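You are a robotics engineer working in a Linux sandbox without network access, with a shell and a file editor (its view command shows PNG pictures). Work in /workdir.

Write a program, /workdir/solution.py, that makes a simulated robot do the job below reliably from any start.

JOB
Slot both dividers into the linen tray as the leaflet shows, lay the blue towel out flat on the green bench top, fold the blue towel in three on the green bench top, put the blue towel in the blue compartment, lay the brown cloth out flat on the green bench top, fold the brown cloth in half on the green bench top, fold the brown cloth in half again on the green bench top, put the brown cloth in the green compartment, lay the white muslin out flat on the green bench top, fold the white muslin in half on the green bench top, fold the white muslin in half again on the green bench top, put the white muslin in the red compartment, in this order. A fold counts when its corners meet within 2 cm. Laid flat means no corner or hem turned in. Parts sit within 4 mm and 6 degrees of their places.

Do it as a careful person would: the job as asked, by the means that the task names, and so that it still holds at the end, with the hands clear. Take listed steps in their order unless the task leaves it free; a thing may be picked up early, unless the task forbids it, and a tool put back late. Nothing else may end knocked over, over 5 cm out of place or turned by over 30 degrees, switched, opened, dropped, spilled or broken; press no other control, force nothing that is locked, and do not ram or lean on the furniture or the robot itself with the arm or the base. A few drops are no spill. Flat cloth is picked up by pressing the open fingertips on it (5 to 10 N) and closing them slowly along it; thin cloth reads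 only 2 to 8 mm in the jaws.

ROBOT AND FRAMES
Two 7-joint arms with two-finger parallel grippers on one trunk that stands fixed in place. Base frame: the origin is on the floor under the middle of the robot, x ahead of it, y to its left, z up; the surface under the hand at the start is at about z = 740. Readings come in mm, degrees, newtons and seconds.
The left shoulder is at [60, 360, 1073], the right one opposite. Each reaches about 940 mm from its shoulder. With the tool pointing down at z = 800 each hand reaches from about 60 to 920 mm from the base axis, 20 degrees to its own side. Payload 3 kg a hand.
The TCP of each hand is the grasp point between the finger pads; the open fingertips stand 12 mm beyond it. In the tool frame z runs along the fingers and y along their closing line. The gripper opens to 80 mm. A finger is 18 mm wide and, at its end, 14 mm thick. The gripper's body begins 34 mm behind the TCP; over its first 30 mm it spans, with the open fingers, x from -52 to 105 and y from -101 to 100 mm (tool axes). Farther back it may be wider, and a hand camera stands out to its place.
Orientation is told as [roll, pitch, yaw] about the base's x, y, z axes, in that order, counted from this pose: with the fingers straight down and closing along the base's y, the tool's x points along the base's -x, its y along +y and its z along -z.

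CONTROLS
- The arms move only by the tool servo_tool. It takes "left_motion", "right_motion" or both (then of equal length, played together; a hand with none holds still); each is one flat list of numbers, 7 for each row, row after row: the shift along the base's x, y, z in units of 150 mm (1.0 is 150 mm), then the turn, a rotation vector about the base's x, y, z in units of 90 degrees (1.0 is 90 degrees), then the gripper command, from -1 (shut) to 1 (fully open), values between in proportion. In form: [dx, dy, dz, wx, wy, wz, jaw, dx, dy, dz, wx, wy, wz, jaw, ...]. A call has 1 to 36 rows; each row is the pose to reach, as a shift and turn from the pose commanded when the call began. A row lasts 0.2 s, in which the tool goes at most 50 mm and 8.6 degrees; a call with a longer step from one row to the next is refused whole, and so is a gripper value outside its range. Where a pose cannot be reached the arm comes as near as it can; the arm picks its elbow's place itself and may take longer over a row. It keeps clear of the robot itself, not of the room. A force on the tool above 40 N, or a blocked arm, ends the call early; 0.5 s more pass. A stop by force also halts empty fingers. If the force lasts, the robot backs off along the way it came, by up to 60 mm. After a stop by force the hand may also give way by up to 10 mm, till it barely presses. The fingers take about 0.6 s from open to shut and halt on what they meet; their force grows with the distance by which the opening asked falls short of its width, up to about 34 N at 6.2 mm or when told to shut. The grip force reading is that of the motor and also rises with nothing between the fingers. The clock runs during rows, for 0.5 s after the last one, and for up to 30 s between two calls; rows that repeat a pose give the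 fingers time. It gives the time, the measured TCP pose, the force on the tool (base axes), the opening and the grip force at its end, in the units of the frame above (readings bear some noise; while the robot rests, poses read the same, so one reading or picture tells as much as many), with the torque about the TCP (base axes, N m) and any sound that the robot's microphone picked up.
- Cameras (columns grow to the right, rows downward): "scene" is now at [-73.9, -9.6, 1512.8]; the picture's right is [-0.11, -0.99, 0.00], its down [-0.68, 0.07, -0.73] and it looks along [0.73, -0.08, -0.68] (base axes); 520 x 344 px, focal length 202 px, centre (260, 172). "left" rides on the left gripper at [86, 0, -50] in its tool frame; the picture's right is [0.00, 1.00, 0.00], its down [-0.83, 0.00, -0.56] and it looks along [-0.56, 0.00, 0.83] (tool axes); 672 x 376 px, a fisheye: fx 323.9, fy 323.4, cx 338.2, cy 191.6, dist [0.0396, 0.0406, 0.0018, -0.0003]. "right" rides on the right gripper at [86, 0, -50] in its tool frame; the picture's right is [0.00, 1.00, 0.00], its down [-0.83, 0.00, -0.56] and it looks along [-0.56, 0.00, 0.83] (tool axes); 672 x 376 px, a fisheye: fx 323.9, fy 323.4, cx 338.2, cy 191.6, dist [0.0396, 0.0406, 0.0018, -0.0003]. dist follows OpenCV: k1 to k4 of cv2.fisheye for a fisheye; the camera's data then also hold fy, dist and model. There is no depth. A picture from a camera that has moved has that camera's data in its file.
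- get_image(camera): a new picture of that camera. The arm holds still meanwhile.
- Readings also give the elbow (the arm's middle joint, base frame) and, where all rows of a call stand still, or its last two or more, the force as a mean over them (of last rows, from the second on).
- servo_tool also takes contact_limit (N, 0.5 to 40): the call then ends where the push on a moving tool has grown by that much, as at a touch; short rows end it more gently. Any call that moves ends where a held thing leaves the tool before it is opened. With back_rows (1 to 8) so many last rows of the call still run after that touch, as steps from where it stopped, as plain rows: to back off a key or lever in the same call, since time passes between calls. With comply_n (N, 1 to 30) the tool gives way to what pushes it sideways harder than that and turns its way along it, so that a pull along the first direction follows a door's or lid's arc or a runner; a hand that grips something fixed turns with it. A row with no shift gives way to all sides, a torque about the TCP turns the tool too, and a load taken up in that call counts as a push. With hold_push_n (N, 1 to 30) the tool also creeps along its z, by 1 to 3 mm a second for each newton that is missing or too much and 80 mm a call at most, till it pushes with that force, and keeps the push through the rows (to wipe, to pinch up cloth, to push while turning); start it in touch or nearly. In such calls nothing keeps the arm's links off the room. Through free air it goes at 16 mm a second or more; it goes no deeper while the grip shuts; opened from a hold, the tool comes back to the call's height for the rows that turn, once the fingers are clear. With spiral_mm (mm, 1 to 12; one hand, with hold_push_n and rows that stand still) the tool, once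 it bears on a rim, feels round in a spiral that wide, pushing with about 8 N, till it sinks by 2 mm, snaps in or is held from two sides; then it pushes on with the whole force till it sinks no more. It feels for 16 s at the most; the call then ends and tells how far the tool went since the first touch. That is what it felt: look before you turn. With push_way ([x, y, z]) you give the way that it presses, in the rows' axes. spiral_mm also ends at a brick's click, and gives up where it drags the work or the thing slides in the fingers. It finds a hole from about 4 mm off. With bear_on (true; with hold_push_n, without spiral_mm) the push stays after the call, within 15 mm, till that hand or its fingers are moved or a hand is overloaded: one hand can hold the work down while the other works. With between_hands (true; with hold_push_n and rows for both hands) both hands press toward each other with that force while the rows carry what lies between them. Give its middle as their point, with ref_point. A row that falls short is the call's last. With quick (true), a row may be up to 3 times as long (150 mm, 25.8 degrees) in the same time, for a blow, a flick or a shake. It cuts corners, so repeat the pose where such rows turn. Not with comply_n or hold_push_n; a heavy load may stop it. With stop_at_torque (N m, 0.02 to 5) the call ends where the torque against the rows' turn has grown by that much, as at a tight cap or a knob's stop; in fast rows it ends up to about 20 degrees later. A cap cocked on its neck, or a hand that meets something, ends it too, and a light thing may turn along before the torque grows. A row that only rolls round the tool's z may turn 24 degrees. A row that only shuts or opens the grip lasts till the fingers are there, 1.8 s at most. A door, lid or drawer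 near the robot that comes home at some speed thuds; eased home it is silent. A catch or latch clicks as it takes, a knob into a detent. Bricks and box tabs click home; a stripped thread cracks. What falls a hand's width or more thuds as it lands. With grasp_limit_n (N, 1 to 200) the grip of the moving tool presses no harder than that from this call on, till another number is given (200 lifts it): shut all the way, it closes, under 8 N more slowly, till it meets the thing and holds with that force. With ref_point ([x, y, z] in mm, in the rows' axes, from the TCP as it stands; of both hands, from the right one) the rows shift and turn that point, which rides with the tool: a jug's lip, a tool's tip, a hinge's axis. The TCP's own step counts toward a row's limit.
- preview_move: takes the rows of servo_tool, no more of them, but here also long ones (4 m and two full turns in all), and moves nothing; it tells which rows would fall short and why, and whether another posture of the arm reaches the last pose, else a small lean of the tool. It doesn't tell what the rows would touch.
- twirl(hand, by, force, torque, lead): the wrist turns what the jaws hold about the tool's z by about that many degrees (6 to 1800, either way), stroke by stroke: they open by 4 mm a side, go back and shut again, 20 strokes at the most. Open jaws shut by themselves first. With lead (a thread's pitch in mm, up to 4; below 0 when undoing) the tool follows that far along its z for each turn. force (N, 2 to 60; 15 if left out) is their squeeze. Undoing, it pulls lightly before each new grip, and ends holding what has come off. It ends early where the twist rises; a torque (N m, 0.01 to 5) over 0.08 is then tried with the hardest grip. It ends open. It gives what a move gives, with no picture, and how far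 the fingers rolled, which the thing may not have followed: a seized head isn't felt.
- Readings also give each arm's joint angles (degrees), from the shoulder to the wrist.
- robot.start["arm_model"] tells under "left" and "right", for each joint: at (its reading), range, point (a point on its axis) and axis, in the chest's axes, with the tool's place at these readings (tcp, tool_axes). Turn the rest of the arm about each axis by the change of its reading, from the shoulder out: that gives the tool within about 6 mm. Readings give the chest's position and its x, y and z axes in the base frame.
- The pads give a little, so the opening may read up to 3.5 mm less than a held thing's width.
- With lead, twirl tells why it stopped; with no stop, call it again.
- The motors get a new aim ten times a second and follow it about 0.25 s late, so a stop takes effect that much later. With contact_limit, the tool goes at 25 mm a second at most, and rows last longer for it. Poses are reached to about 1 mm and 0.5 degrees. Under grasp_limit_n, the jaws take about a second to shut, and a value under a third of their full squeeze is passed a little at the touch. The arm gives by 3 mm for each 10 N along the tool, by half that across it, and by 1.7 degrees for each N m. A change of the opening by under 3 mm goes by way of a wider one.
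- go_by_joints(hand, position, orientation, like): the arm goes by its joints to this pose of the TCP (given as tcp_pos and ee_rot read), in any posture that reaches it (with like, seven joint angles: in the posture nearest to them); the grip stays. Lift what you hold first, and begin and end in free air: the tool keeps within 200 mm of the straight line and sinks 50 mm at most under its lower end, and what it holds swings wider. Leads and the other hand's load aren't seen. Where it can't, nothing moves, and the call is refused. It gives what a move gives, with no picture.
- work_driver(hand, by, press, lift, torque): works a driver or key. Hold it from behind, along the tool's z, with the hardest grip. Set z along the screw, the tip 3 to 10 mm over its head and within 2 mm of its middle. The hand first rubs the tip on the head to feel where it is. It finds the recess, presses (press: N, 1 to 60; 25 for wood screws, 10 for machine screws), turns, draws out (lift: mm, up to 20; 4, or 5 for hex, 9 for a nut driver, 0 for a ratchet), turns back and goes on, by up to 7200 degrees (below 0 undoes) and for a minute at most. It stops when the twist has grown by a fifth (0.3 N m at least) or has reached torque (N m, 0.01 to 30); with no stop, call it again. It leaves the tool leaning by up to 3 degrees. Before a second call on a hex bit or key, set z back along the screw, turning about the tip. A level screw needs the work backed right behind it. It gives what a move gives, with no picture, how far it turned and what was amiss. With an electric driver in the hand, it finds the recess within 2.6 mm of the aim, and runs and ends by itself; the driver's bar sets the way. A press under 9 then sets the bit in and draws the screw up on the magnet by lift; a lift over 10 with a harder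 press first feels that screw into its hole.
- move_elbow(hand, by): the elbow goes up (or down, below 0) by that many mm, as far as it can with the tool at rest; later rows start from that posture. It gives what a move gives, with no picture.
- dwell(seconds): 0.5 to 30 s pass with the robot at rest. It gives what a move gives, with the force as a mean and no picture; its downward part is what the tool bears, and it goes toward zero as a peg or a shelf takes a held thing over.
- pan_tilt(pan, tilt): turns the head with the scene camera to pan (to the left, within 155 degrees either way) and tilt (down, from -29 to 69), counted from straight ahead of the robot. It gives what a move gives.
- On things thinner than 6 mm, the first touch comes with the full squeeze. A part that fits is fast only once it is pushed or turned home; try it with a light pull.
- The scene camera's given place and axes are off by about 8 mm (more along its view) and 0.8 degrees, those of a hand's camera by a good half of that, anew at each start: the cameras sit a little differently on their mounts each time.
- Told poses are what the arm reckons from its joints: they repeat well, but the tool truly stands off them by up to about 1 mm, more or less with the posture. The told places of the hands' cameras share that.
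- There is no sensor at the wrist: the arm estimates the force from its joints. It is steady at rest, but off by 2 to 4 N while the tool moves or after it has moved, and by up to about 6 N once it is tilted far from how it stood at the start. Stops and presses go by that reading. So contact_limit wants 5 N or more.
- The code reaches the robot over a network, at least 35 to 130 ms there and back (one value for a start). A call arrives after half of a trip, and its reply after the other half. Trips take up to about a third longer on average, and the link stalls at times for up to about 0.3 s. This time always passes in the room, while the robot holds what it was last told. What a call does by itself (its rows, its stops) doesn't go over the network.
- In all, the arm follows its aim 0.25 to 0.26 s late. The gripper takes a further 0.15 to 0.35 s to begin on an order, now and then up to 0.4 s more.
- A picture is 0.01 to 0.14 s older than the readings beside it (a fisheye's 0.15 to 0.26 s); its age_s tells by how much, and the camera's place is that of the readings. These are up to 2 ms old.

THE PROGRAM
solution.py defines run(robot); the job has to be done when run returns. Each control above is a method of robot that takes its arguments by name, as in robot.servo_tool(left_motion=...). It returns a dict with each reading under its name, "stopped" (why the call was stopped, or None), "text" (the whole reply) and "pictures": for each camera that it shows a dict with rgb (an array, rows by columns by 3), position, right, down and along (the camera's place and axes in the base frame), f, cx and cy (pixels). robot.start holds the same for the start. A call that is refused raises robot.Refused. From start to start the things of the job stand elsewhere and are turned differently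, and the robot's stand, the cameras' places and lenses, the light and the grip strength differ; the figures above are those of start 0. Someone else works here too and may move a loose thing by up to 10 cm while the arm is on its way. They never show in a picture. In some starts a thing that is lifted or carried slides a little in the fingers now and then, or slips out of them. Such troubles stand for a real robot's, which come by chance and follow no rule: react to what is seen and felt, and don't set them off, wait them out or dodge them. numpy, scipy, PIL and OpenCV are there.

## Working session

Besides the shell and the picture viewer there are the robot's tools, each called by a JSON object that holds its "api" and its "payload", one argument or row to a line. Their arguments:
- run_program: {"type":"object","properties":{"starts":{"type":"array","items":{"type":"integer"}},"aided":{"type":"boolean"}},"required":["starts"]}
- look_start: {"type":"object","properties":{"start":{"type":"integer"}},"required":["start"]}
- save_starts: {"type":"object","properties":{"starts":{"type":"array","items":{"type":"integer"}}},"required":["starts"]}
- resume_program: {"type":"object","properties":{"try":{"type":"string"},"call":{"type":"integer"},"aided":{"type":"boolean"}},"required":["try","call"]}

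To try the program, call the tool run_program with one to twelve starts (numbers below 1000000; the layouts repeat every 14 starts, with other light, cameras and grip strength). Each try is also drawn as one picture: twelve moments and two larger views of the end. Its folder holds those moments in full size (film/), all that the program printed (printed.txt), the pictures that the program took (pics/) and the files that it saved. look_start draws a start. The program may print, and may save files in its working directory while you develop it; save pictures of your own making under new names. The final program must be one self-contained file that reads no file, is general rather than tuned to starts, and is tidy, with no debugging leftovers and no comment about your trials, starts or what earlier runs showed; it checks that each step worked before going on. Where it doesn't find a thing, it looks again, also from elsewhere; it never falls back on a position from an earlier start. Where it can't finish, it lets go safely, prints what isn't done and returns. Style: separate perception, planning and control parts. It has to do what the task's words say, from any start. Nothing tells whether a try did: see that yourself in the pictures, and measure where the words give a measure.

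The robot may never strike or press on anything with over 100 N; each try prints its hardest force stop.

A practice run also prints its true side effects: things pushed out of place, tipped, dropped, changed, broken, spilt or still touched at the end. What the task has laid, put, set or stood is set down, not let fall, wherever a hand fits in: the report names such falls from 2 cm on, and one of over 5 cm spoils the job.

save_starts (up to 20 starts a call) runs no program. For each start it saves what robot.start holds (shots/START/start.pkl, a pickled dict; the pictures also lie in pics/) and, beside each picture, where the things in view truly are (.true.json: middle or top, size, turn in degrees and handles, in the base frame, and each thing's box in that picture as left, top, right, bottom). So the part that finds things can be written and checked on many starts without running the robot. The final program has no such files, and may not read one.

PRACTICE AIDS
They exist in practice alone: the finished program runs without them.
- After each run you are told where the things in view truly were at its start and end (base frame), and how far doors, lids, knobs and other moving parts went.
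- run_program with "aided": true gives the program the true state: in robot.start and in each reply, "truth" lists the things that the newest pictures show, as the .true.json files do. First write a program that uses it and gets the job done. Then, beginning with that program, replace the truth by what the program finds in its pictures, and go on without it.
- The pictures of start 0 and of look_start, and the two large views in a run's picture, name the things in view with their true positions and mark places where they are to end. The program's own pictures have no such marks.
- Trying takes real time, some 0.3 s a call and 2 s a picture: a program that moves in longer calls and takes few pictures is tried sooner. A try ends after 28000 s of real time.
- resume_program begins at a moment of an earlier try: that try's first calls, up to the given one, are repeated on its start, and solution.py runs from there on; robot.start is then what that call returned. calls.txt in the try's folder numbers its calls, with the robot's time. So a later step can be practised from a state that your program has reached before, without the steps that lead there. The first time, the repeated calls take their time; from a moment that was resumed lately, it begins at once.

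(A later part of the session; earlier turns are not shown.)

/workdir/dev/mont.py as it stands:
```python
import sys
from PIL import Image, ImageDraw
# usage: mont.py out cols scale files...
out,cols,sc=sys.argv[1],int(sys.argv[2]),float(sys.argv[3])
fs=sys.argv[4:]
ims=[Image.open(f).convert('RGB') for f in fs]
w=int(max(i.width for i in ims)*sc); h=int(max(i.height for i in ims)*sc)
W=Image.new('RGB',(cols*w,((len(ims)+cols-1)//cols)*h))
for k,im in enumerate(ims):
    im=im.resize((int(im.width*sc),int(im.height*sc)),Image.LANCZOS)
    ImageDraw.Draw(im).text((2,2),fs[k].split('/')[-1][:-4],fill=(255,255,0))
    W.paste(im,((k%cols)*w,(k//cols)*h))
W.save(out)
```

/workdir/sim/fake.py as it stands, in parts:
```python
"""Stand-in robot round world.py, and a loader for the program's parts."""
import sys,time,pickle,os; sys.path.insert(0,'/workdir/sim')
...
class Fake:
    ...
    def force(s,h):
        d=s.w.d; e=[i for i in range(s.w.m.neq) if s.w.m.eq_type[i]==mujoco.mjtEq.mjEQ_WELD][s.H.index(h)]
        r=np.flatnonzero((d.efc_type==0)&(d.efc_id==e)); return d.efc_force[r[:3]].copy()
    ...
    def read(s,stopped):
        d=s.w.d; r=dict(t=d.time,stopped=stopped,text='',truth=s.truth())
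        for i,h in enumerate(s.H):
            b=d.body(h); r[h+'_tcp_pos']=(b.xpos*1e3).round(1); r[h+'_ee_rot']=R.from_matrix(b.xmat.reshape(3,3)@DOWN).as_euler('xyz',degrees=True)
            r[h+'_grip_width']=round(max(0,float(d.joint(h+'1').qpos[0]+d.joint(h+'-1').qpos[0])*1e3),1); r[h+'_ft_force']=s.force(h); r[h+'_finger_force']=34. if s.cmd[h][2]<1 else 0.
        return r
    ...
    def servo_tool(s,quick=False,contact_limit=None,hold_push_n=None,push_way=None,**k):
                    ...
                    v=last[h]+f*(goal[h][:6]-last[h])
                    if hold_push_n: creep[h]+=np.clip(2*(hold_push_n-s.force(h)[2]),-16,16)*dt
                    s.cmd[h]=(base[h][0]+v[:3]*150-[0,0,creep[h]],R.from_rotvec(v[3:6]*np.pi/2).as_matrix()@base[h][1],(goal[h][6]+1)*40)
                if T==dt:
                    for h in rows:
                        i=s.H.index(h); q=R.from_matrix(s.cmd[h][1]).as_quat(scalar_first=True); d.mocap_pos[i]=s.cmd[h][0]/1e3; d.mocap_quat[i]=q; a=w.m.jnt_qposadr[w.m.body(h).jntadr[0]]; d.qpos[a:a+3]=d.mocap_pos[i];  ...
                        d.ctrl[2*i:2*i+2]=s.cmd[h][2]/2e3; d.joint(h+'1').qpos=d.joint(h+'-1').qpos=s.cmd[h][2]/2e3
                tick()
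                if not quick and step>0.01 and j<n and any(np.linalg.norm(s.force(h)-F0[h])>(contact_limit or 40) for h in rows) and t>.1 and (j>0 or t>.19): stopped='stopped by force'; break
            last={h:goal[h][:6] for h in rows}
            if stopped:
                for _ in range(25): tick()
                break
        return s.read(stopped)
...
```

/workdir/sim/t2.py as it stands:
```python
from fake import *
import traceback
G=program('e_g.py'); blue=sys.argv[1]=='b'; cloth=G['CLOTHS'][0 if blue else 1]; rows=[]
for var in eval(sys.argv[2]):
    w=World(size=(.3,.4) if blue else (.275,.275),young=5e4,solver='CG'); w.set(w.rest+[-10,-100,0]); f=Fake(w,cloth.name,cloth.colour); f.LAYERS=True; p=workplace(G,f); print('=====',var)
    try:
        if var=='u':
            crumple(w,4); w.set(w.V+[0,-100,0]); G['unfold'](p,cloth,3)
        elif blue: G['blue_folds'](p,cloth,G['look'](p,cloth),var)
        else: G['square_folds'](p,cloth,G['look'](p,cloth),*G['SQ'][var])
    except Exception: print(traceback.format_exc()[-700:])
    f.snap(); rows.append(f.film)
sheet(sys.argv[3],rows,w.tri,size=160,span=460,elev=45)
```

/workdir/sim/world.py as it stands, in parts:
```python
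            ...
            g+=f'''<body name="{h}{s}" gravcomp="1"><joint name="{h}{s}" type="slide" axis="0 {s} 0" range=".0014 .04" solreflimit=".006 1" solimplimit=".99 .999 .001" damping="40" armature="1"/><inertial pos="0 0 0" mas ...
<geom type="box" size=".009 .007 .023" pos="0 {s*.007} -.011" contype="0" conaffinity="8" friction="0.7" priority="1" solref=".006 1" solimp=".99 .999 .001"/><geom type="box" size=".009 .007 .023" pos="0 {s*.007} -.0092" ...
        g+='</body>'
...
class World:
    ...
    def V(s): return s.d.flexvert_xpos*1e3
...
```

```bash
cd /workdir/sim; python3 - <<'E'
s=open('world.py').read()
s=s.replace('conaffinity="0" friction=".3" priority="1"','conaffinity="0" condim="1" priority="1"')
open('world.py','w').write(s)
s=open('fake.py').read()
s=s.replace("                if not quick and step>0.01 and j<n and any(","""                H=getattr(s,'held',{})
                if contact_limit and len(H)==2 and all(H[h][0] for h in H) and any(np.linalg.norm(w.V[a[0]]-w.V[b[0]])>np.linalg.norm(w.rest[a[0]]-w.rest[b[0]]) for a in H['left'][0] for b in H['right'][0]): stopped='taut'; break
                if not quick and not hold_push_n and step>0.01 and j<n and any(""").replace("np.linalg.norm(s.force(h)-F0[h])>(contact_limit or 40)","np.linalg.norm(s.force(h))-np.linalg.norm(F0[h])>(contact_limit or 60)")
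open('fake.py','w').write(s)
E
(python3 t2.py s "[0,2,5,6]" /tmp/a.png > /tmp/a.txt 2>&1 &  time python3 t2.py b "['u',0]" /tmp/b.png > /tmp/b.txt 2>&1; wait); grep -vhE ' (up|down|hang|in|lifted) ' /tmp/a.txt /tmp/b.txt | grep -v '\^\^' | cut -c1-90; python3 ../dev/mont.py ../v/m.png 1 1 /tmp/a.png /tmp/b.png
```

```text
===== 0
[   0] LOOK brown area 1.01 box [721.6 -99. ] 0 [276.6 275.3] ([[583, -237, 741], [858, -2
[   0] edge [28.3  0. ] 0
[   6] LOOK brown area 1.01 box [ 713. -100.] 0 [279.3 277.3] ([[575, -239, 741], [850, -2
[   6] edge [18.3  0. ] 0
[  11] LOOK brown area 1.02 box [ 708. -100.] 0 [277.3 277.3] ([[570, -239, 741], [845, -2
[  11] edge [14.3  0. ] 0
[  15] pinch {'left': (2.8, array([ 587.3, -100. ,  753.8]), 0, 0), 'right': (2.8, array([
[  23] FOLD1 brown area 0.70 box [ 716.2 -139.1] 11 [265.8 265.6] ([[627, -293, 741], [808
[  23] edge [78.8  0. ] -11
[  29] FOLD1 brown area 0.84 box [ 695.5 -131.3] 6 [278.6 277.5] ([[572, -283, 741], [846,
[  29] edge [50.1  0. ] -6
[  36] FOLD1 brown area 0.79 box [ 678.  -126.4] -90 [276.5 269.3] ([[535, -264, 741], [81
[  36] edge [36.3  0. ] 0
[  42] FOLD1 brown area 0.96 box [ 674. -132.] -90 [277.3 261.3] ([[527, -270, 741], [802,
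ds
    o=to_near_edge(p,cloth,o,-26,'FOLD1'); c,u,v,L,W=axes_of(o,X); flip(p,name,take_overha
    raise Setback(stopped)
prog.Setback: stopped by force

===== 2
[   0] LOOK brown area 1.01 box [721.6 -99. ] 0 [276.6 275.3] ([[583, -237, 741], [858, -2
[   0] edge [28.3  0. ] 0
[   6] LOOK brown area 1.01 box [ 713. -100.] 0 [279.3 277.3] ([[575, -239, 741], [850, -2
[   6] edge [18.3  0. ] 0
[  11] LOOK brown area 1.02 box [ 708. -100.] 0 [277.3 277.3] ([[570, -239, 741], [845, -2
[  11] edge [14.3  0. ] 0
[  15] pinch {'left': (2.8, array([ 587.3, -100. ,  753.8]), 0, 0), 'right': (2.8, array([
[  23] FOLD1 brown area 0.70 box [ 716.2 -139.1] 11 [265.8 265.6] ([[627, -293, 741], [808
[  23] clear 190.05710569541526
[  27] pinch {'left': (2.8, array([693.4, -20.5, 756.2]), -79, 22), 'right': (2.8, array([
[  35] FOLD2 brown area 0.78 box [ 641.4 -140.7] -76 [278.6 255.6] ([[552, -306, 741], [79
[  35] edge [10.2  0. ] -14
[  41] FOLD3 brown area 0.71 box [ 638.8 -144.5] -79 [278.6 240.7] ([[510, -284, 741], [78
[  41] edge [13.8  0. ] -11
[  48] FOLD3 brown area 0.73 box [ 640.7 -142.8] -81 [278.  236.5] ([[503, -297, 741], [77
[  48] edge [16.9  0. ] -9
[  55] FOLD3 none ([[570, -310, 1214], [700, -327, 1138], [793, -293, 1207], [658, -274, 1
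    else: G['square_folds'](p,cloth,G['look'](p,cloth),*G['SQ'][var])
    o=look(p,cloth,'FOLD2'); stow(p,cloth,o,st)
    o=to_near_edge(p,cloth,o,-26,'FOLD3'); c,u,v,L,W=axes_of(o,-X)
AttributeError: 'NoneType' object has no attribute 'box'

===== 5
[   0] LOOK brown area 1.01 box [721.6 -99. ] 0 [276.6 275.3] ([[583, -237, 741], [858, -2
[   0] edge [76.3  0. ] 0
[   7] LOOK brown area 1.01 box [ 700. -100.] -89 [278.3 278.3] ([[563, -240, 741], [838, 
[   7] edge [53.8  0. ] -1
[  13] LOOK brown area 1.01 box [ 682.5 -101.4] -89 [278.5 278.3] ([[547, -242, 741], [822
[  13] edge [36.4  0. ] -1
[  19] LOOK brown area 0.98 box [ 677. -103.] -90 [279.3 267.3] ([[535, -244, 741], [810, 
    raise Setback(stopped)
prog.Setback: stopped by force

===== 6
[   0] LOOK brown area 1.01 box [721.6 -99. ] 0 [276.6 275.3] ([[583, -237, 741], [858, -2
[   0] edge [28.3  0. ] 0
[   6] LOOK brown area 1.01 box [ 713. -100.] 0 [279.3 277.3] ([[575, -239, 741], [850, -2
[   6] edge [18.3  0. ] 0
[  11] LOOK brown area 1.02 box [ 708. -100.] 0 [277.3 277.3] ([[570, -239, 741], [845, -2
[  11] edge [14.3  0. ] 0
[  15] pinch {'left': (2.8, array([587.4,  18.6, 753.8]), 0, 0), 'right': (2.8, array([828
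[  22] FOLD1 brown area 0.51 box [ 711.1 -187.1] 1 [279.4 140.2] ([[573, -232, 741], [848,
[  22] edge [64.4  0. ] -1
[  30] FOLD1 none ([[409, -209, 812], [348, -24, 796], [415, -4, 890], [397, -148, 850]], 
)
    o=to_near_edge(p,cloth,o,-26,'FOLD1'); c,u,v,L,W=axes_of(o,X); flip(p,name,take_overha
    c,u,v,L,W=axes_of(o,-X); m=c+u*L/2; turn=wrap(p.bench.yaw+180-bearing(u)); goal=np.arr
AttributeError: 'NoneType' object has no attribute 'box'

===== u
[   3] LOOK blue area 0.19 box [668.6  -5.3] -1 [252.  128.1] ([[574, -65, 748], [618, -76
[   3] tips [([572, -59], 0), ([717, -70], 3)] 6
[   3] ACT pair (3, 0) 0.97
[  11] pinch {'left': (2.8, array([725.7, -47.6, 753.8]), -213, 0), 'right': (2.8, array([
[  24] taut 158 -> 500 [2.8, 2.8] side 1.0
[  33] LOOK none ([[113, -502, 751], [91, -335, 769], [-50, -225, 751], [-58, -340, 746]],
Traceback (most recent call last):
AttributeError: 'NoneType' object has no attribute 'tips'

===== 0
[   0] LOOK blue area 1.02 box [721. -99.] -90 [403.3 303.3] ([[570, -300, 741], [870, -30
[   0] edge [18.3  0. ] 0
[   7] LOOK blue area 0.33 box [ 981.  -205.4] -90 [218.4 195.3] ([[709, -173, 952], [798,
[   7] edge [332.3   0. ] 0
[  26] LOOK none ([[668, -541, 756], [577, -495, 812], [775, -394, 785], [718, -551, 747]]
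    elif blue: G['blue_folds'](p,cloth,G['look'](p,cloth),var)
    o=to_near_edge(p,cloth,o,18,tol=12); c,u,v,L,W=axes_of(o,X)
    c,u,v,L,W=axes_of(o,-X); m=c+u*L/2; turn=wrap(p.bench.yaw+180-bearing(u)); goal=np.arr
AttributeError: 'NoneType' object has no attribute 'box'

real	0m48.443s
user	0m47.055s
sys	0m0.164s
```

View /workdir/v/m.png

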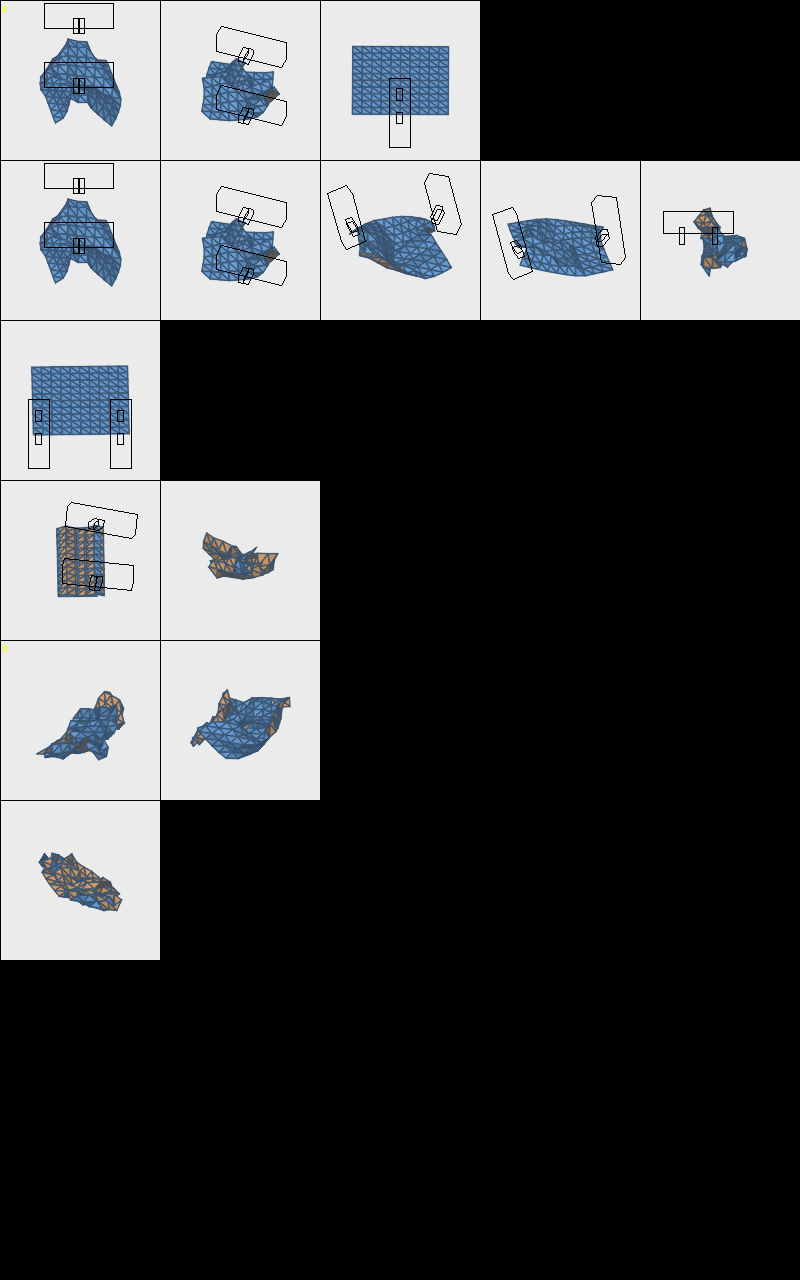

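```bash
cd /workdir; ls dev runs | head -150; wc -l dev/*.py
```

```text
dev:
base0.py
build.sh
ds.py
e_a.py
e_cal.py
e_div.py
e_f.py
e_g.py
e_lib.py
e_sq.py
harness.py
lg.sh
mkcal.py
mont.py
off.py
p0_head.py
p1_geom.py
p2a_view.py
p2b_tray.py
p2c_cloth.py
p3a_pose.py
p3b_cloth.py
p4a_arms.py
p5a_job.py
seq.py
t_cal.py
t_cal2.py
t_cal3.py
t_col.py
t_div.py
t_div2.py
t_seg.py

runs:
002_start0
003_start0
003_start3
003_start6
004_start0
004_start3
004_start6
005_start0
005_start1
005_start2
005_start3
005_start4
005_start5
005_start6
005_start7
006_start2
006_start7
007_start1
007_start3
007_start5
007_start7
008_start0
008_start1
008_start12
008_start13
008_start3
008_start8
009_start0
009_start1
009_start12
009_start13
009_start5
009_start8
010_start1
010_start13
010_start3
010_start5
010_start8
011_start10
011_start2
011_start4
011_start9
012_start0
012_start1
012_start10
012_start11
012_start2
012_start3
012_start4
012_start5
012_start6
012_start7
012_start8
012_start9
013_start8
014_start7
    86 dev/base0.py
    22 dev/ds.py
    46 dev/e_a.py
    11 dev/e_cal.py
     7 dev/e_div.py
    15 dev/e_f.py
   213 dev/e_g.py
   111 dev/e_lib.py
    58 dev/e_sq.py
    39 dev/harness.py
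    20 dev/mkcal.py
    13 dev/mont.py
    16 dev/off.py
    66 dev/p0_head.py
    64 dev/p1_geom.py
   197 dev/p2a_view.py
   171 dev/p2b_tray.py
   118 dev/p2c_cloth.py
   199 dev/p3a_pose.py
   135 dev/p3b_cloth.py
   128 dev/p4a_arms.py
   149 dev/p5a_job.py
    16 dev/seq.py
    23 dev/t_cal.py
    28 dev/t_cal2.py
     6 dev/t_cal3.py
    22 dev/t_col.py
    19 dev/t_div.py
    10 dev/t_div2.py
    22 dev/t_seg.py
  2030 total
```

```bash
cd /workdir/dev; cat e_g.py
```

```text
LAYOUT=[(500.5,125.8),(649.6,164.5),(479.3,75.6),(406.3,58.1),(554.2,154.3),(605.7,121.4),(549.4,37.2),(477.4,80.9),(623.3,107.9),(582.6,138.3),(481.6,61.6),(532.2,137.7),(480.0,70.7),(406.4,56.1)]
def layout(robot): return int(np.argmin([dist(robot.start['left_tcp_pos'][:2],q) for q in LAYOUT]))
X,Y=np.eye(2)
def scene(p,name,tag=''):
    p.eyes.robot.get_image(camera='scene'); log(tag,truth(name))
def middle_y(p): return max(-110.,p.tray.origin[1]+186+270)
def look(p,cloth,tag='LOOK'):
    V=list(p.eyes.views_from(overview_poses(middle_y(p))).values())
    o=find_cloth(V,cloth.colour,p.tray,p.bench)
    if o is None: log(tag,'none',truth(cloth.name)); return None
    f,s=o.box(); log(tag,cloth.colour,'area %.2f'%(o.area/np.prod(cloth.size)),'box',f.origin,round(f.yaw),s,truth(cloth.name))
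    return o
def press(p,grips,push=7,above=4):
    a=p.arms; goals={h:waiting_pose(h) for h in HANDS}
    goals.update({h:g.shifted(up=65) for h,g in grips.items()})
    a.travel(goals,BENCH_Z+130)
    st=a.follow({h:[g.shifted(up=above)] for h,g in grips.items()},GENTLE)
    if st: log('descent',st[:80])
    a.follow({h:[a.pose[h]] for h in grips},settle=2,hold_push_n=push,push_way=[0,0,-1])
def pinch(p,grips,push=7,above=4):
    a=p.arms; press(p,grips,push,above); a.shut(list(grips))
    log('pinch',{h:(a.width(h),a.pose[h].position,round(g.yaw),round(np.linalg.norm(g.lean))) for h,g in grips.items()})
    return all(a.width(h)>0.8 for h in grips)
def release(p,hands,op=40,away=(0,0)):
    a=p.arms
    a.follow({h:[a.pose[h].but(opening=op).at_z(max(a.pose[h].position[2],BENCH_Z+fingertip_depth(a.pose[h])+4))] for h in hands})
    a.go({h:[drawn_into_reach(h,a.pose[h].shifted(away,up=70))] for h in hands})
def feasible(p,paths):
    a=p.arms; rows=a._rows(paths,(400,60),0)
    r=a.robot.preview_move(**{h+'_motion':a._motion(h,rows[:,i]) for i,h in enumerate(paths)})
    ok='fall short' not in r['text']
    if not ok: log('preview',r['text'][:240].replace('\n',' '))
    return ok
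def label(cloth,tip):
    K=truth(cloth.name,'own_corners'); d=np.linalg.norm(K[:,:2]-tip.xy,axis=1); i=int(np.argmin(d))
    return i if d[i]<14 and K[i][2]<765 else None
def spread(p,cloth,grip):
    a=p.arms; y0=middle_y(p); L,W=cloth.size
    if not pinch(p,grip.pinches): release(p,HANDS); return None
    s=level_span((640,y0+40),L+25,90.,Span.of(a.pose).gap-12)
    a.go(together(lifting_path(dict(a.pose),s)),settle=1)
    st=a.follow(together([s.but(gap=np.hypot(L,W)).poses()]),SLOW,contact_limit=6)
    gap=Span.of(a.pose).gap; log('taut',round(s.gap),'->',round(gap),[a.width(h) for h in HANDS],'side',grip.side); gap-=6
    scene(p,cloth.name,'hang')
    short=L>W and abs(gap+36-W)<30; drop=(W if abs(gap+36-L)<30 else L if short else W+20*(L>W))-50
    if short:
        turn=180.; way=Y*grip.side; end=np.array([552+W/2,y0-10+grip.side*(L/2-30)])
        a.go(together([s.but(gap=gap).toward(level_span((end[0],y0),L+25,turn,gap),f).poses() for f in np.linspace(0,1,6)]))
    else:
        turn=90.; way=X*grip.side; end=np.array([min(600+drop+25,890) if grip.side>0 else 580,y0])
    a.go(together(laying_path(level_span(end,30,turn,gap).upright(),way,drop)),(35,8))
    release(p,HANDS,away=way*15); return way
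def edge_pinch(h,xy,u,op,liked=0):
    return best_pinch(pinch_options(h,xy,bearing(u),op),liked) or best_pinch(pinch_options(h,xy,bearing(u),op,play=90),liked)
def axes_of(o,toward):
    f,s=o.box(); k=int(np.argmax([heading(f.yaw+90*i)@toward for i in range(4)])); u=heading(f.yaw+90*k)
    return f.origin,u,left_of(u),s[k%2],s[1-k%2]
def slide(p,xy,u,shift,turn=0.,op=76,push=6,hand=None):
    a=p.arms; h=hand or ('left' if xy[1]+shift[1]/2>0 else 'right')
    far=max((xy,xy+shift),key=lambda q:dist(q,SHOULDER[h][:2]))
    g=edge_pinch(h,far,u,op,-turn/2)
    if g is None: log('slide out of reach'); return
    g=g.shifted(xy-far); press(p,{h:g},push)
    st=a.follow({h:[a.pose[h].shifted(shift).but(yaw=a.pose[h].yaw+turn)]},(10,4),hold_push_n=push,push_way=[0,0,-1])
    if st: log('slide',st[:90])
    a.go({h:[a.pose[h].shifted(up=60)]})
def draw_out(p,o,way,by):
    c,u,v,L,W=axes_of(o,way); slide(p,c+u*(L/2-28),u,u*by)
def turned_in(cloth,o):
    f,s=o.box(); K=truth(cloth.name,'own_corners'); return np.linalg.norm(np.abs(f.local(K))-s/2,axis=1).max()
def is_flat(cloth,o): return truth(cloth.name,'lies_open')>0.9 and turned_in(cloth,o)<20
def unfold(p,cloth,tries=5):
    o=look(p,cloth); missed=[]
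    for k in range(tries):
        try:
            T=[t for t in o.tips() if t.angle<140 and t.xy[0]>548]; lab={t:label(cloth,t) for t in T}
            log('tips',[(t.xy.astype(int).tolist(),lab[t]) for t in T if lab[t] is not None],len(T)); opts=[]
            for l,r in itertools.permutations(T,2):
                i,j=lab[l],lab[r]; n=(i is not None)+(j is not None)
                v=(1.0 if (i-j)%2 else 0.3) if n==2 else 0.2*n+0.1*(140-max(l.angle,r.angle))/50+dist(l.xy,r.xy)/3000
                g=HemGrip.plan({'left':l,'right':r},o.middle)
                if g: opts.append((v-0.05*g.awkwardness-0.3*sum(dist(t.xy,m)<25 for m in missed for t in (l,r)),g,(i,j),(l,r)))
            opts.sort(key=lambda x:-x[0]); way=None
            for v,g,info,tt in opts[:6]:
                if not feasible(p,together([{h:x.shifted(up=120) for h,x in g.pinches.items()},g.pinches])): continue
                log('ACT pair',info,round(v,2)); way=spread(p,cloth,g)
                missed=[] if way is not None else missed+[t.xy for h,t in zip(HANDS,tt)]
                break
            o=look(p,cloth)
            if way is not None and truth(cloth.name,'lies_open')>0.68 and turned_in(cloth,o)<70:
                draw_out(p,o,-way,55); o=look(p,cloth)
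                if not is_flat(cloth,o) or truth(cloth.name,'lies_open')<0.95:
                    side=Y*np.sign(middle_y(p)-o.middle[1]) if way[0] else X; draw_out(p,o,side,40); o=look(p,cloth)
            if is_flat(cloth,o): log('FLAT after',k+1); return o
        except Setback as e:
            log('SETBACK',e); p.arms.let_go(); o=look(p,cloth)
    return o if truth(cloth.name,'lies_open')>0.8 else None
def carry_heap(p,cloth,h,xy,height,z):
    o=look(p,cloth); a=p.arms
    pinch(p,{h:best_pinch(pinch_options(h,o.middle-[15,0],0,60,play=90),0)},above=12); q=a.pose[h].but(opening=0.0)
    f=lambda xy,z: reaching(h,q.but(position=at_height(xy,z),lean=(0,0),yaw=0.0))
    a.go({h:[q.shifted(up=60),f(q.xy,height),f(xy+[-40,0],height),f(xy,z)]}); release(p,[h],60)
def edge_x(p,y): return p.bench.world([-BENCH_RIM,p.bench.local([540,y])[1]])[0]
def to_near_edge(p,cloth,o,inset,tag='LOOK',tol=5,op=76):
    for _ in range(3):
        c,u,v,L,W=axes_of(o,-X); m=c+u*L/2; turn=wrap(p.bench.yaw+180-bearing(u)); goal=np.array([edge_x(p,m[1])+inset,m[1]])
        log('edge',m-goal,round(turn))
        if abs(m[0]-goal[0])<tol and abs(turn)<4+tol/5: break
        k=max(28,14-inset); slide(p,m-u*k,u,goal+k*X-(m-u*k),turn,op); o=look(p,cloth,tag)
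    return o
def near_far(c,u,v,L,at,op,ins=18):
    """u points away from the robot; the right hand is the far one"""
    return {'left':edge_pinch('left',c-u*(L/2-ins)+v*at,u,op,0),'right':edge_pinch('right',c+u*(L/2-ins)+v*at,u,op,180)}
def ridge(p,name,G,way,drop,shift,lean=20,z=28,push=7,stretch=0):
    a=p.arms; H=list(G)
    if not pinch(p,G,push=push): log('MISSED')
    out={h:(unit(G[h].xy-np.mean([g.xy for g in G.values()],0))*stretch if len(H)>1 else 0) for h in H}
    E={h:a.pose[h].shifted(shift+out[h]).at_z(BENCH_Z+z).but(lean=np.array(G[h].lean)-way*lean,opening=0.0) for h in H}
    S=laying_path(E,way,drop); up={h:reaching(h,a.pose[h].shifted(out[h]).at_z(S[0][h].position[2])) for h in H}
    a.go(together([up]),GENTLE); scene(p,name,'up')
    a.go(together(S),GENTLE); scene(p,name,'down'); release(p,H,40,way*20)
def zfold(p,name,G,shift,third,lean,high):
    a=p.arms; pinch(p,G); S=dict(a.pose); way=unit(shift)
    P=[{h:reaching(h,S[h].shifted(shift*f).at_z(BENCH_Z+z).but(lean=np.array(G[h].lean)-way*lean*f)) for h in G} for f,z in ((0,30),(0.12,high*0.7),(0.35,high),(0.6,high),(0.85,high*0.55),(1,30))]
    a.go(together(P[:4]),GENTLE); scene(p,name,'up'); a.go(together(P[4:]),GENTLE); scene(p,name,'down'); release(p,HANDS,40,way*20)
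def hem_carry(p,name,G,shift,endlean=20,z=30):
    a=p.arms; pinch(p,G); S=dict(a.pose); L=np.linalg.norm(shift)
    P=[{h:reaching(h,S[h].shifted(shift*(1-np.cos(np.pi*f))/2).at_z(BENCH_Z+12+(z-12)*f+0.36*L*np.sin(np.pi*f)).but(lean=np.array(G[h].lean)-unit(shift)*endlean*f)) for h in G} for f in np.linspace(0,1,11)[1:]]
    a.go(together(P),GENTLE); scene(p,name,'down'); release(p,list(G),40,unit(shift)*25)
def take_overhang(p,name,ys,z=741.5):
    a=p.arms; u=heading(p.bench.yaw)
    G={h:Pose(np.array([edge_x(p,y)-15.5,y,z]),p.bench.yaw-90*SIDE[h],90*u,60.) for h,y in ys.items()}
    goals={h:waiting_pose(h) for h in HANDS}; goals.update({h:g.shifted(-45*u,up=150).but(lean=70*u) for h,g in G.items()})
    a.travel(goals); P={h:[g.shifted(-45*u,up=20),g.shifted(-40*u),g.shifted(-14*u)] for h,g in G.items()}; feasible(p,P); a.go(P)
    st=a.follow({h:[g] for h,g in G.items()},SLOW,contact_limit=10)
    for h in G: p.eyes.view(h)
    a.shut(list(G)); log('overhang',st and st[:50],{h:(a.width(h),a.pose[h].position-G[h].position) for h in G})
    return {h:g.but(opening=0.0) for h,g in G.items()}
def flip(p,name,G,far_x,endlean=12,z=30,strip=25):
    """far_x: where the hem is to land"""
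    a=p.arms; P=[]
    for f in np.linspace(0,1,13)[1:]:
        st={}
        for h,g in G.items():
            D=far_x-16-g.xy[0]; q=g.shifted(X*D*(1-np.cos(np.pi*f))/2).at_z(741.5+(z-1.5)*f+0.42*D*np.sin(np.pi*f)**0.8 if f<1 else 740+z).but(lean=X*np.interp(f,[0,0.1,0.5,1],[90,88,10,-endlean]))
            q=leant_to_reach(h,q,X) or q
            st[h]=q
        P.append(st)
    P[0]={h:G[h].shifted(up=25) for h in G}
    feasible(p,together(P[::2])); a.go(together(P),(25,8)); scene(p,name,'down')
    a.follow({h:[a.pose[h].but(opening=14.)] for h in G})
    a.follow({h:[reaching(h,a.pose[h].shifted(X*strip,up=6)),reaching(h,a.pose[h].shifted(X*(strip+10),up=60))] for h in G},GENTLE)
def stow_hanging(p,cloth,G,length):
    a=p.arms; g=G['right']; name=cloth.name; t=p.tray.world(cloth.place); u=heading(p.tray.yaw)
    up=[g.shifted(up=25),g.shifted(X*30,up=length*0.6).but(lean=X*50),g.shifted(X*length*0.5).at_z(BENCH_Z+length+90).but(lean=X*15)]
    a.go({'right':up},(25,8)); scene(p,name,'lifted')
    end=Pose(at_height(t-u*(length/2-24),778),90.+p.tray.yaw,u*30,0.); D=length-40
    P=[reaching('right',end.shifted(u*D*f).at_z(z).but(lean=u*l)) for f,z,l in ((1.05,BENCH_Z+length+80,5),(1.05,746+length+2,5),(0.9,746+length-25,10),(0.45,746+length*0.55,20),(0,778,30))]
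    feasible(p,{'right':P}); a.go({'right':P},GENTLE); scene(p,name,'in')
    a.follow({'right':[a.pose['right'].but(opening=16.)]}); a.follow({'right':[a.pose['right'].shifted(-u*12,up=25),a.pose['right'].shifted(-u*20,up=90)]},GENTLE)
def stow_pinched(p,cloth,G,c,yaw):
    a=p.arms; name=cloth.name; pinch(p,{'right':G},push=9,above=10); q=a.pose['right']
    a.go({'right':[reaching('right',q.shifted(up=190))]},GENTLE); scene(p,name,'lifted')
    t=p.tray.world(cloth.place)+q.xy-c; e=(q.xy-c)*1.6
    a.go({'right':[reaching('right',q.but(position=at_height(t-e,940),lean=(0,0))),reaching('right',q.but(position=at_height(t,BENCH_Z+32),lean=(0,0)))]},(30,8)); scene(p,name,'in'); release(p,['right'],50)
def stow(p,cloth,o,kind):
    c,u,v,L,W=axes_of(o,-X)
    if kind=='over':
        o=to_near_edge(p,cloth,o,-26,'FOLD3'); c,u,v,L,W=axes_of(o,-X)
        stow_hanging(p,cloth,take_overhang(p,cloth.name,{'right':(c+u*L/2)[1]},743),(300 if cloth.colour=='blue' else 140))
    elif kind=='centre': stow_pinched(p,cloth,edge_pinch('right',c,v if cloth.colour=='blue' else u,76),c,0)
    else: stow_pinched(p,cloth,edge_pinch('right',c+u*(L/2-24),v,60,90),c,0)
    p.view_from(pose_above(p.tray.world((0,cloth.place[1]*0.6)),300,DIVIDERS[0])); log('STOWED',truth(cloth.name),p.tray.world(cloth.place))
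def square_folds(p,cloth,o,f1,f2,st):
    name=cloth.name; y0=middle_y(p)
    if f1=='over':
        o=to_near_edge(p,cloth,o,-26); c,u,v,L,W=axes_of(o,X)
        flip(p,name,take_overhang(p,name,{h:c[1]+SIDE[h]*(W/2-22) for h in HANDS}),c[0]+L/2); o=look(p,cloth,'FOLD1')
        c,u,v,L,W=axes_of(o,X); slide(p,c,u,np.array([20,0.]),85,hand='right')
    else:
        o=to_near_edge(p,cloth,o,22,tol=15); c,u,v,L,W=axes_of(o,X)
        if f1=='hem': hem_carry(p,name,near_far(c,u,v,L,W/2-20,44),-v*(W-30))
        else: ridge(p,name,near_far(c,u,v,L,0,f1[0]),-v,W/2-f1[0]/2,-v*60,lean=f1[1],stretch=2)
    o=look(p,cloth,'FOLD1'); c,u,v,L,W=axes_of(o,X)
    if f2=='over':
        o=to_near_edge(p,cloth,o,-26,'FOLD1'); c,u,v,L,W=axes_of(o,X); flip(p,name,take_overhang(p,name,{'right':(c-u*L/2)[1]},742.5),c[0]+L/2)
    elif f2=='two':
        G={h:edge_pinch(h,c+SIDE[h]*v*(W/2-16),v,54,-90*SIDE[h]) for h in HANDS}
        G={h:g.but(lean=-SIDE[h]*v*22).shifted(SIDE[h]*v*4,up=2) for h,g in G.items()}; log('clear',clearance(G))
        ridge(p,name,G,-u,L/2-27,-u*70,lean=15,push=9)
    else: ridge(p,name,{'right':edge_pinch('right',c-v*(W/2-f2),v,54,90)},-u,L/2-27,-u*70,push=9)
    o=look(p,cloth,'FOLD2'); stow(p,cloth,o,st)
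SQ=[((54,20),'over','over'),((54,20),'over','centre'),((54,20),'two','over'),((44,20),68,'edge'),((70,20),16,'over'),('over','over','over'),('hem','over','edge'),((54,0),'two','centre')]
def blue_folds(p,cloth,o,var):
    c,u,v,L,W=axes_of(o,X)
    if L>W: log('LONG AXIS ALONG X'); return
    o=to_near_edge(p,cloth,o,18,tol=12); c,u,v,L,W=axes_of(o,X)
    zfold(p,cloth.name,near_far(c,u,v,L,W/6,54),-v*(W*2/3-12),W/3,[15,0][var%2],[100,150][var//2]); o=look(p,cloth,'FOLD2')
    stow(p,cloth,o,'centre' if var==3 else 'over')
def main(robot):
    p=Workplace(robot); n=layout(robot); p.survey(); log('LAYOUT',n); off=p.bench.origin[1]-393
    if n<4:
        p.arms.travel({'left':waiting_pose('left')})
        for d in DIVIDERS:
            try: DividerWork(p,d).run()
            except GiveUp as e: log('GIVEUP',e)
        carry_heap(p,CLOTHS[1],'left',np.array([900,280+off]),1000,790)
        o=unfold(p,CLOTHS[0],4)
        if o: blue_folds(p,CLOTHS[0],o,n)
    else:
        carry_heap(p,CLOTHS[0],'right',p.tray.world((0,-91)),1100,820)
        o=unfold(p,CLOTHS[1],4)
        if o: square_folds(p,CLOTHS[1],o,*SQ[(n-4)%8])
```

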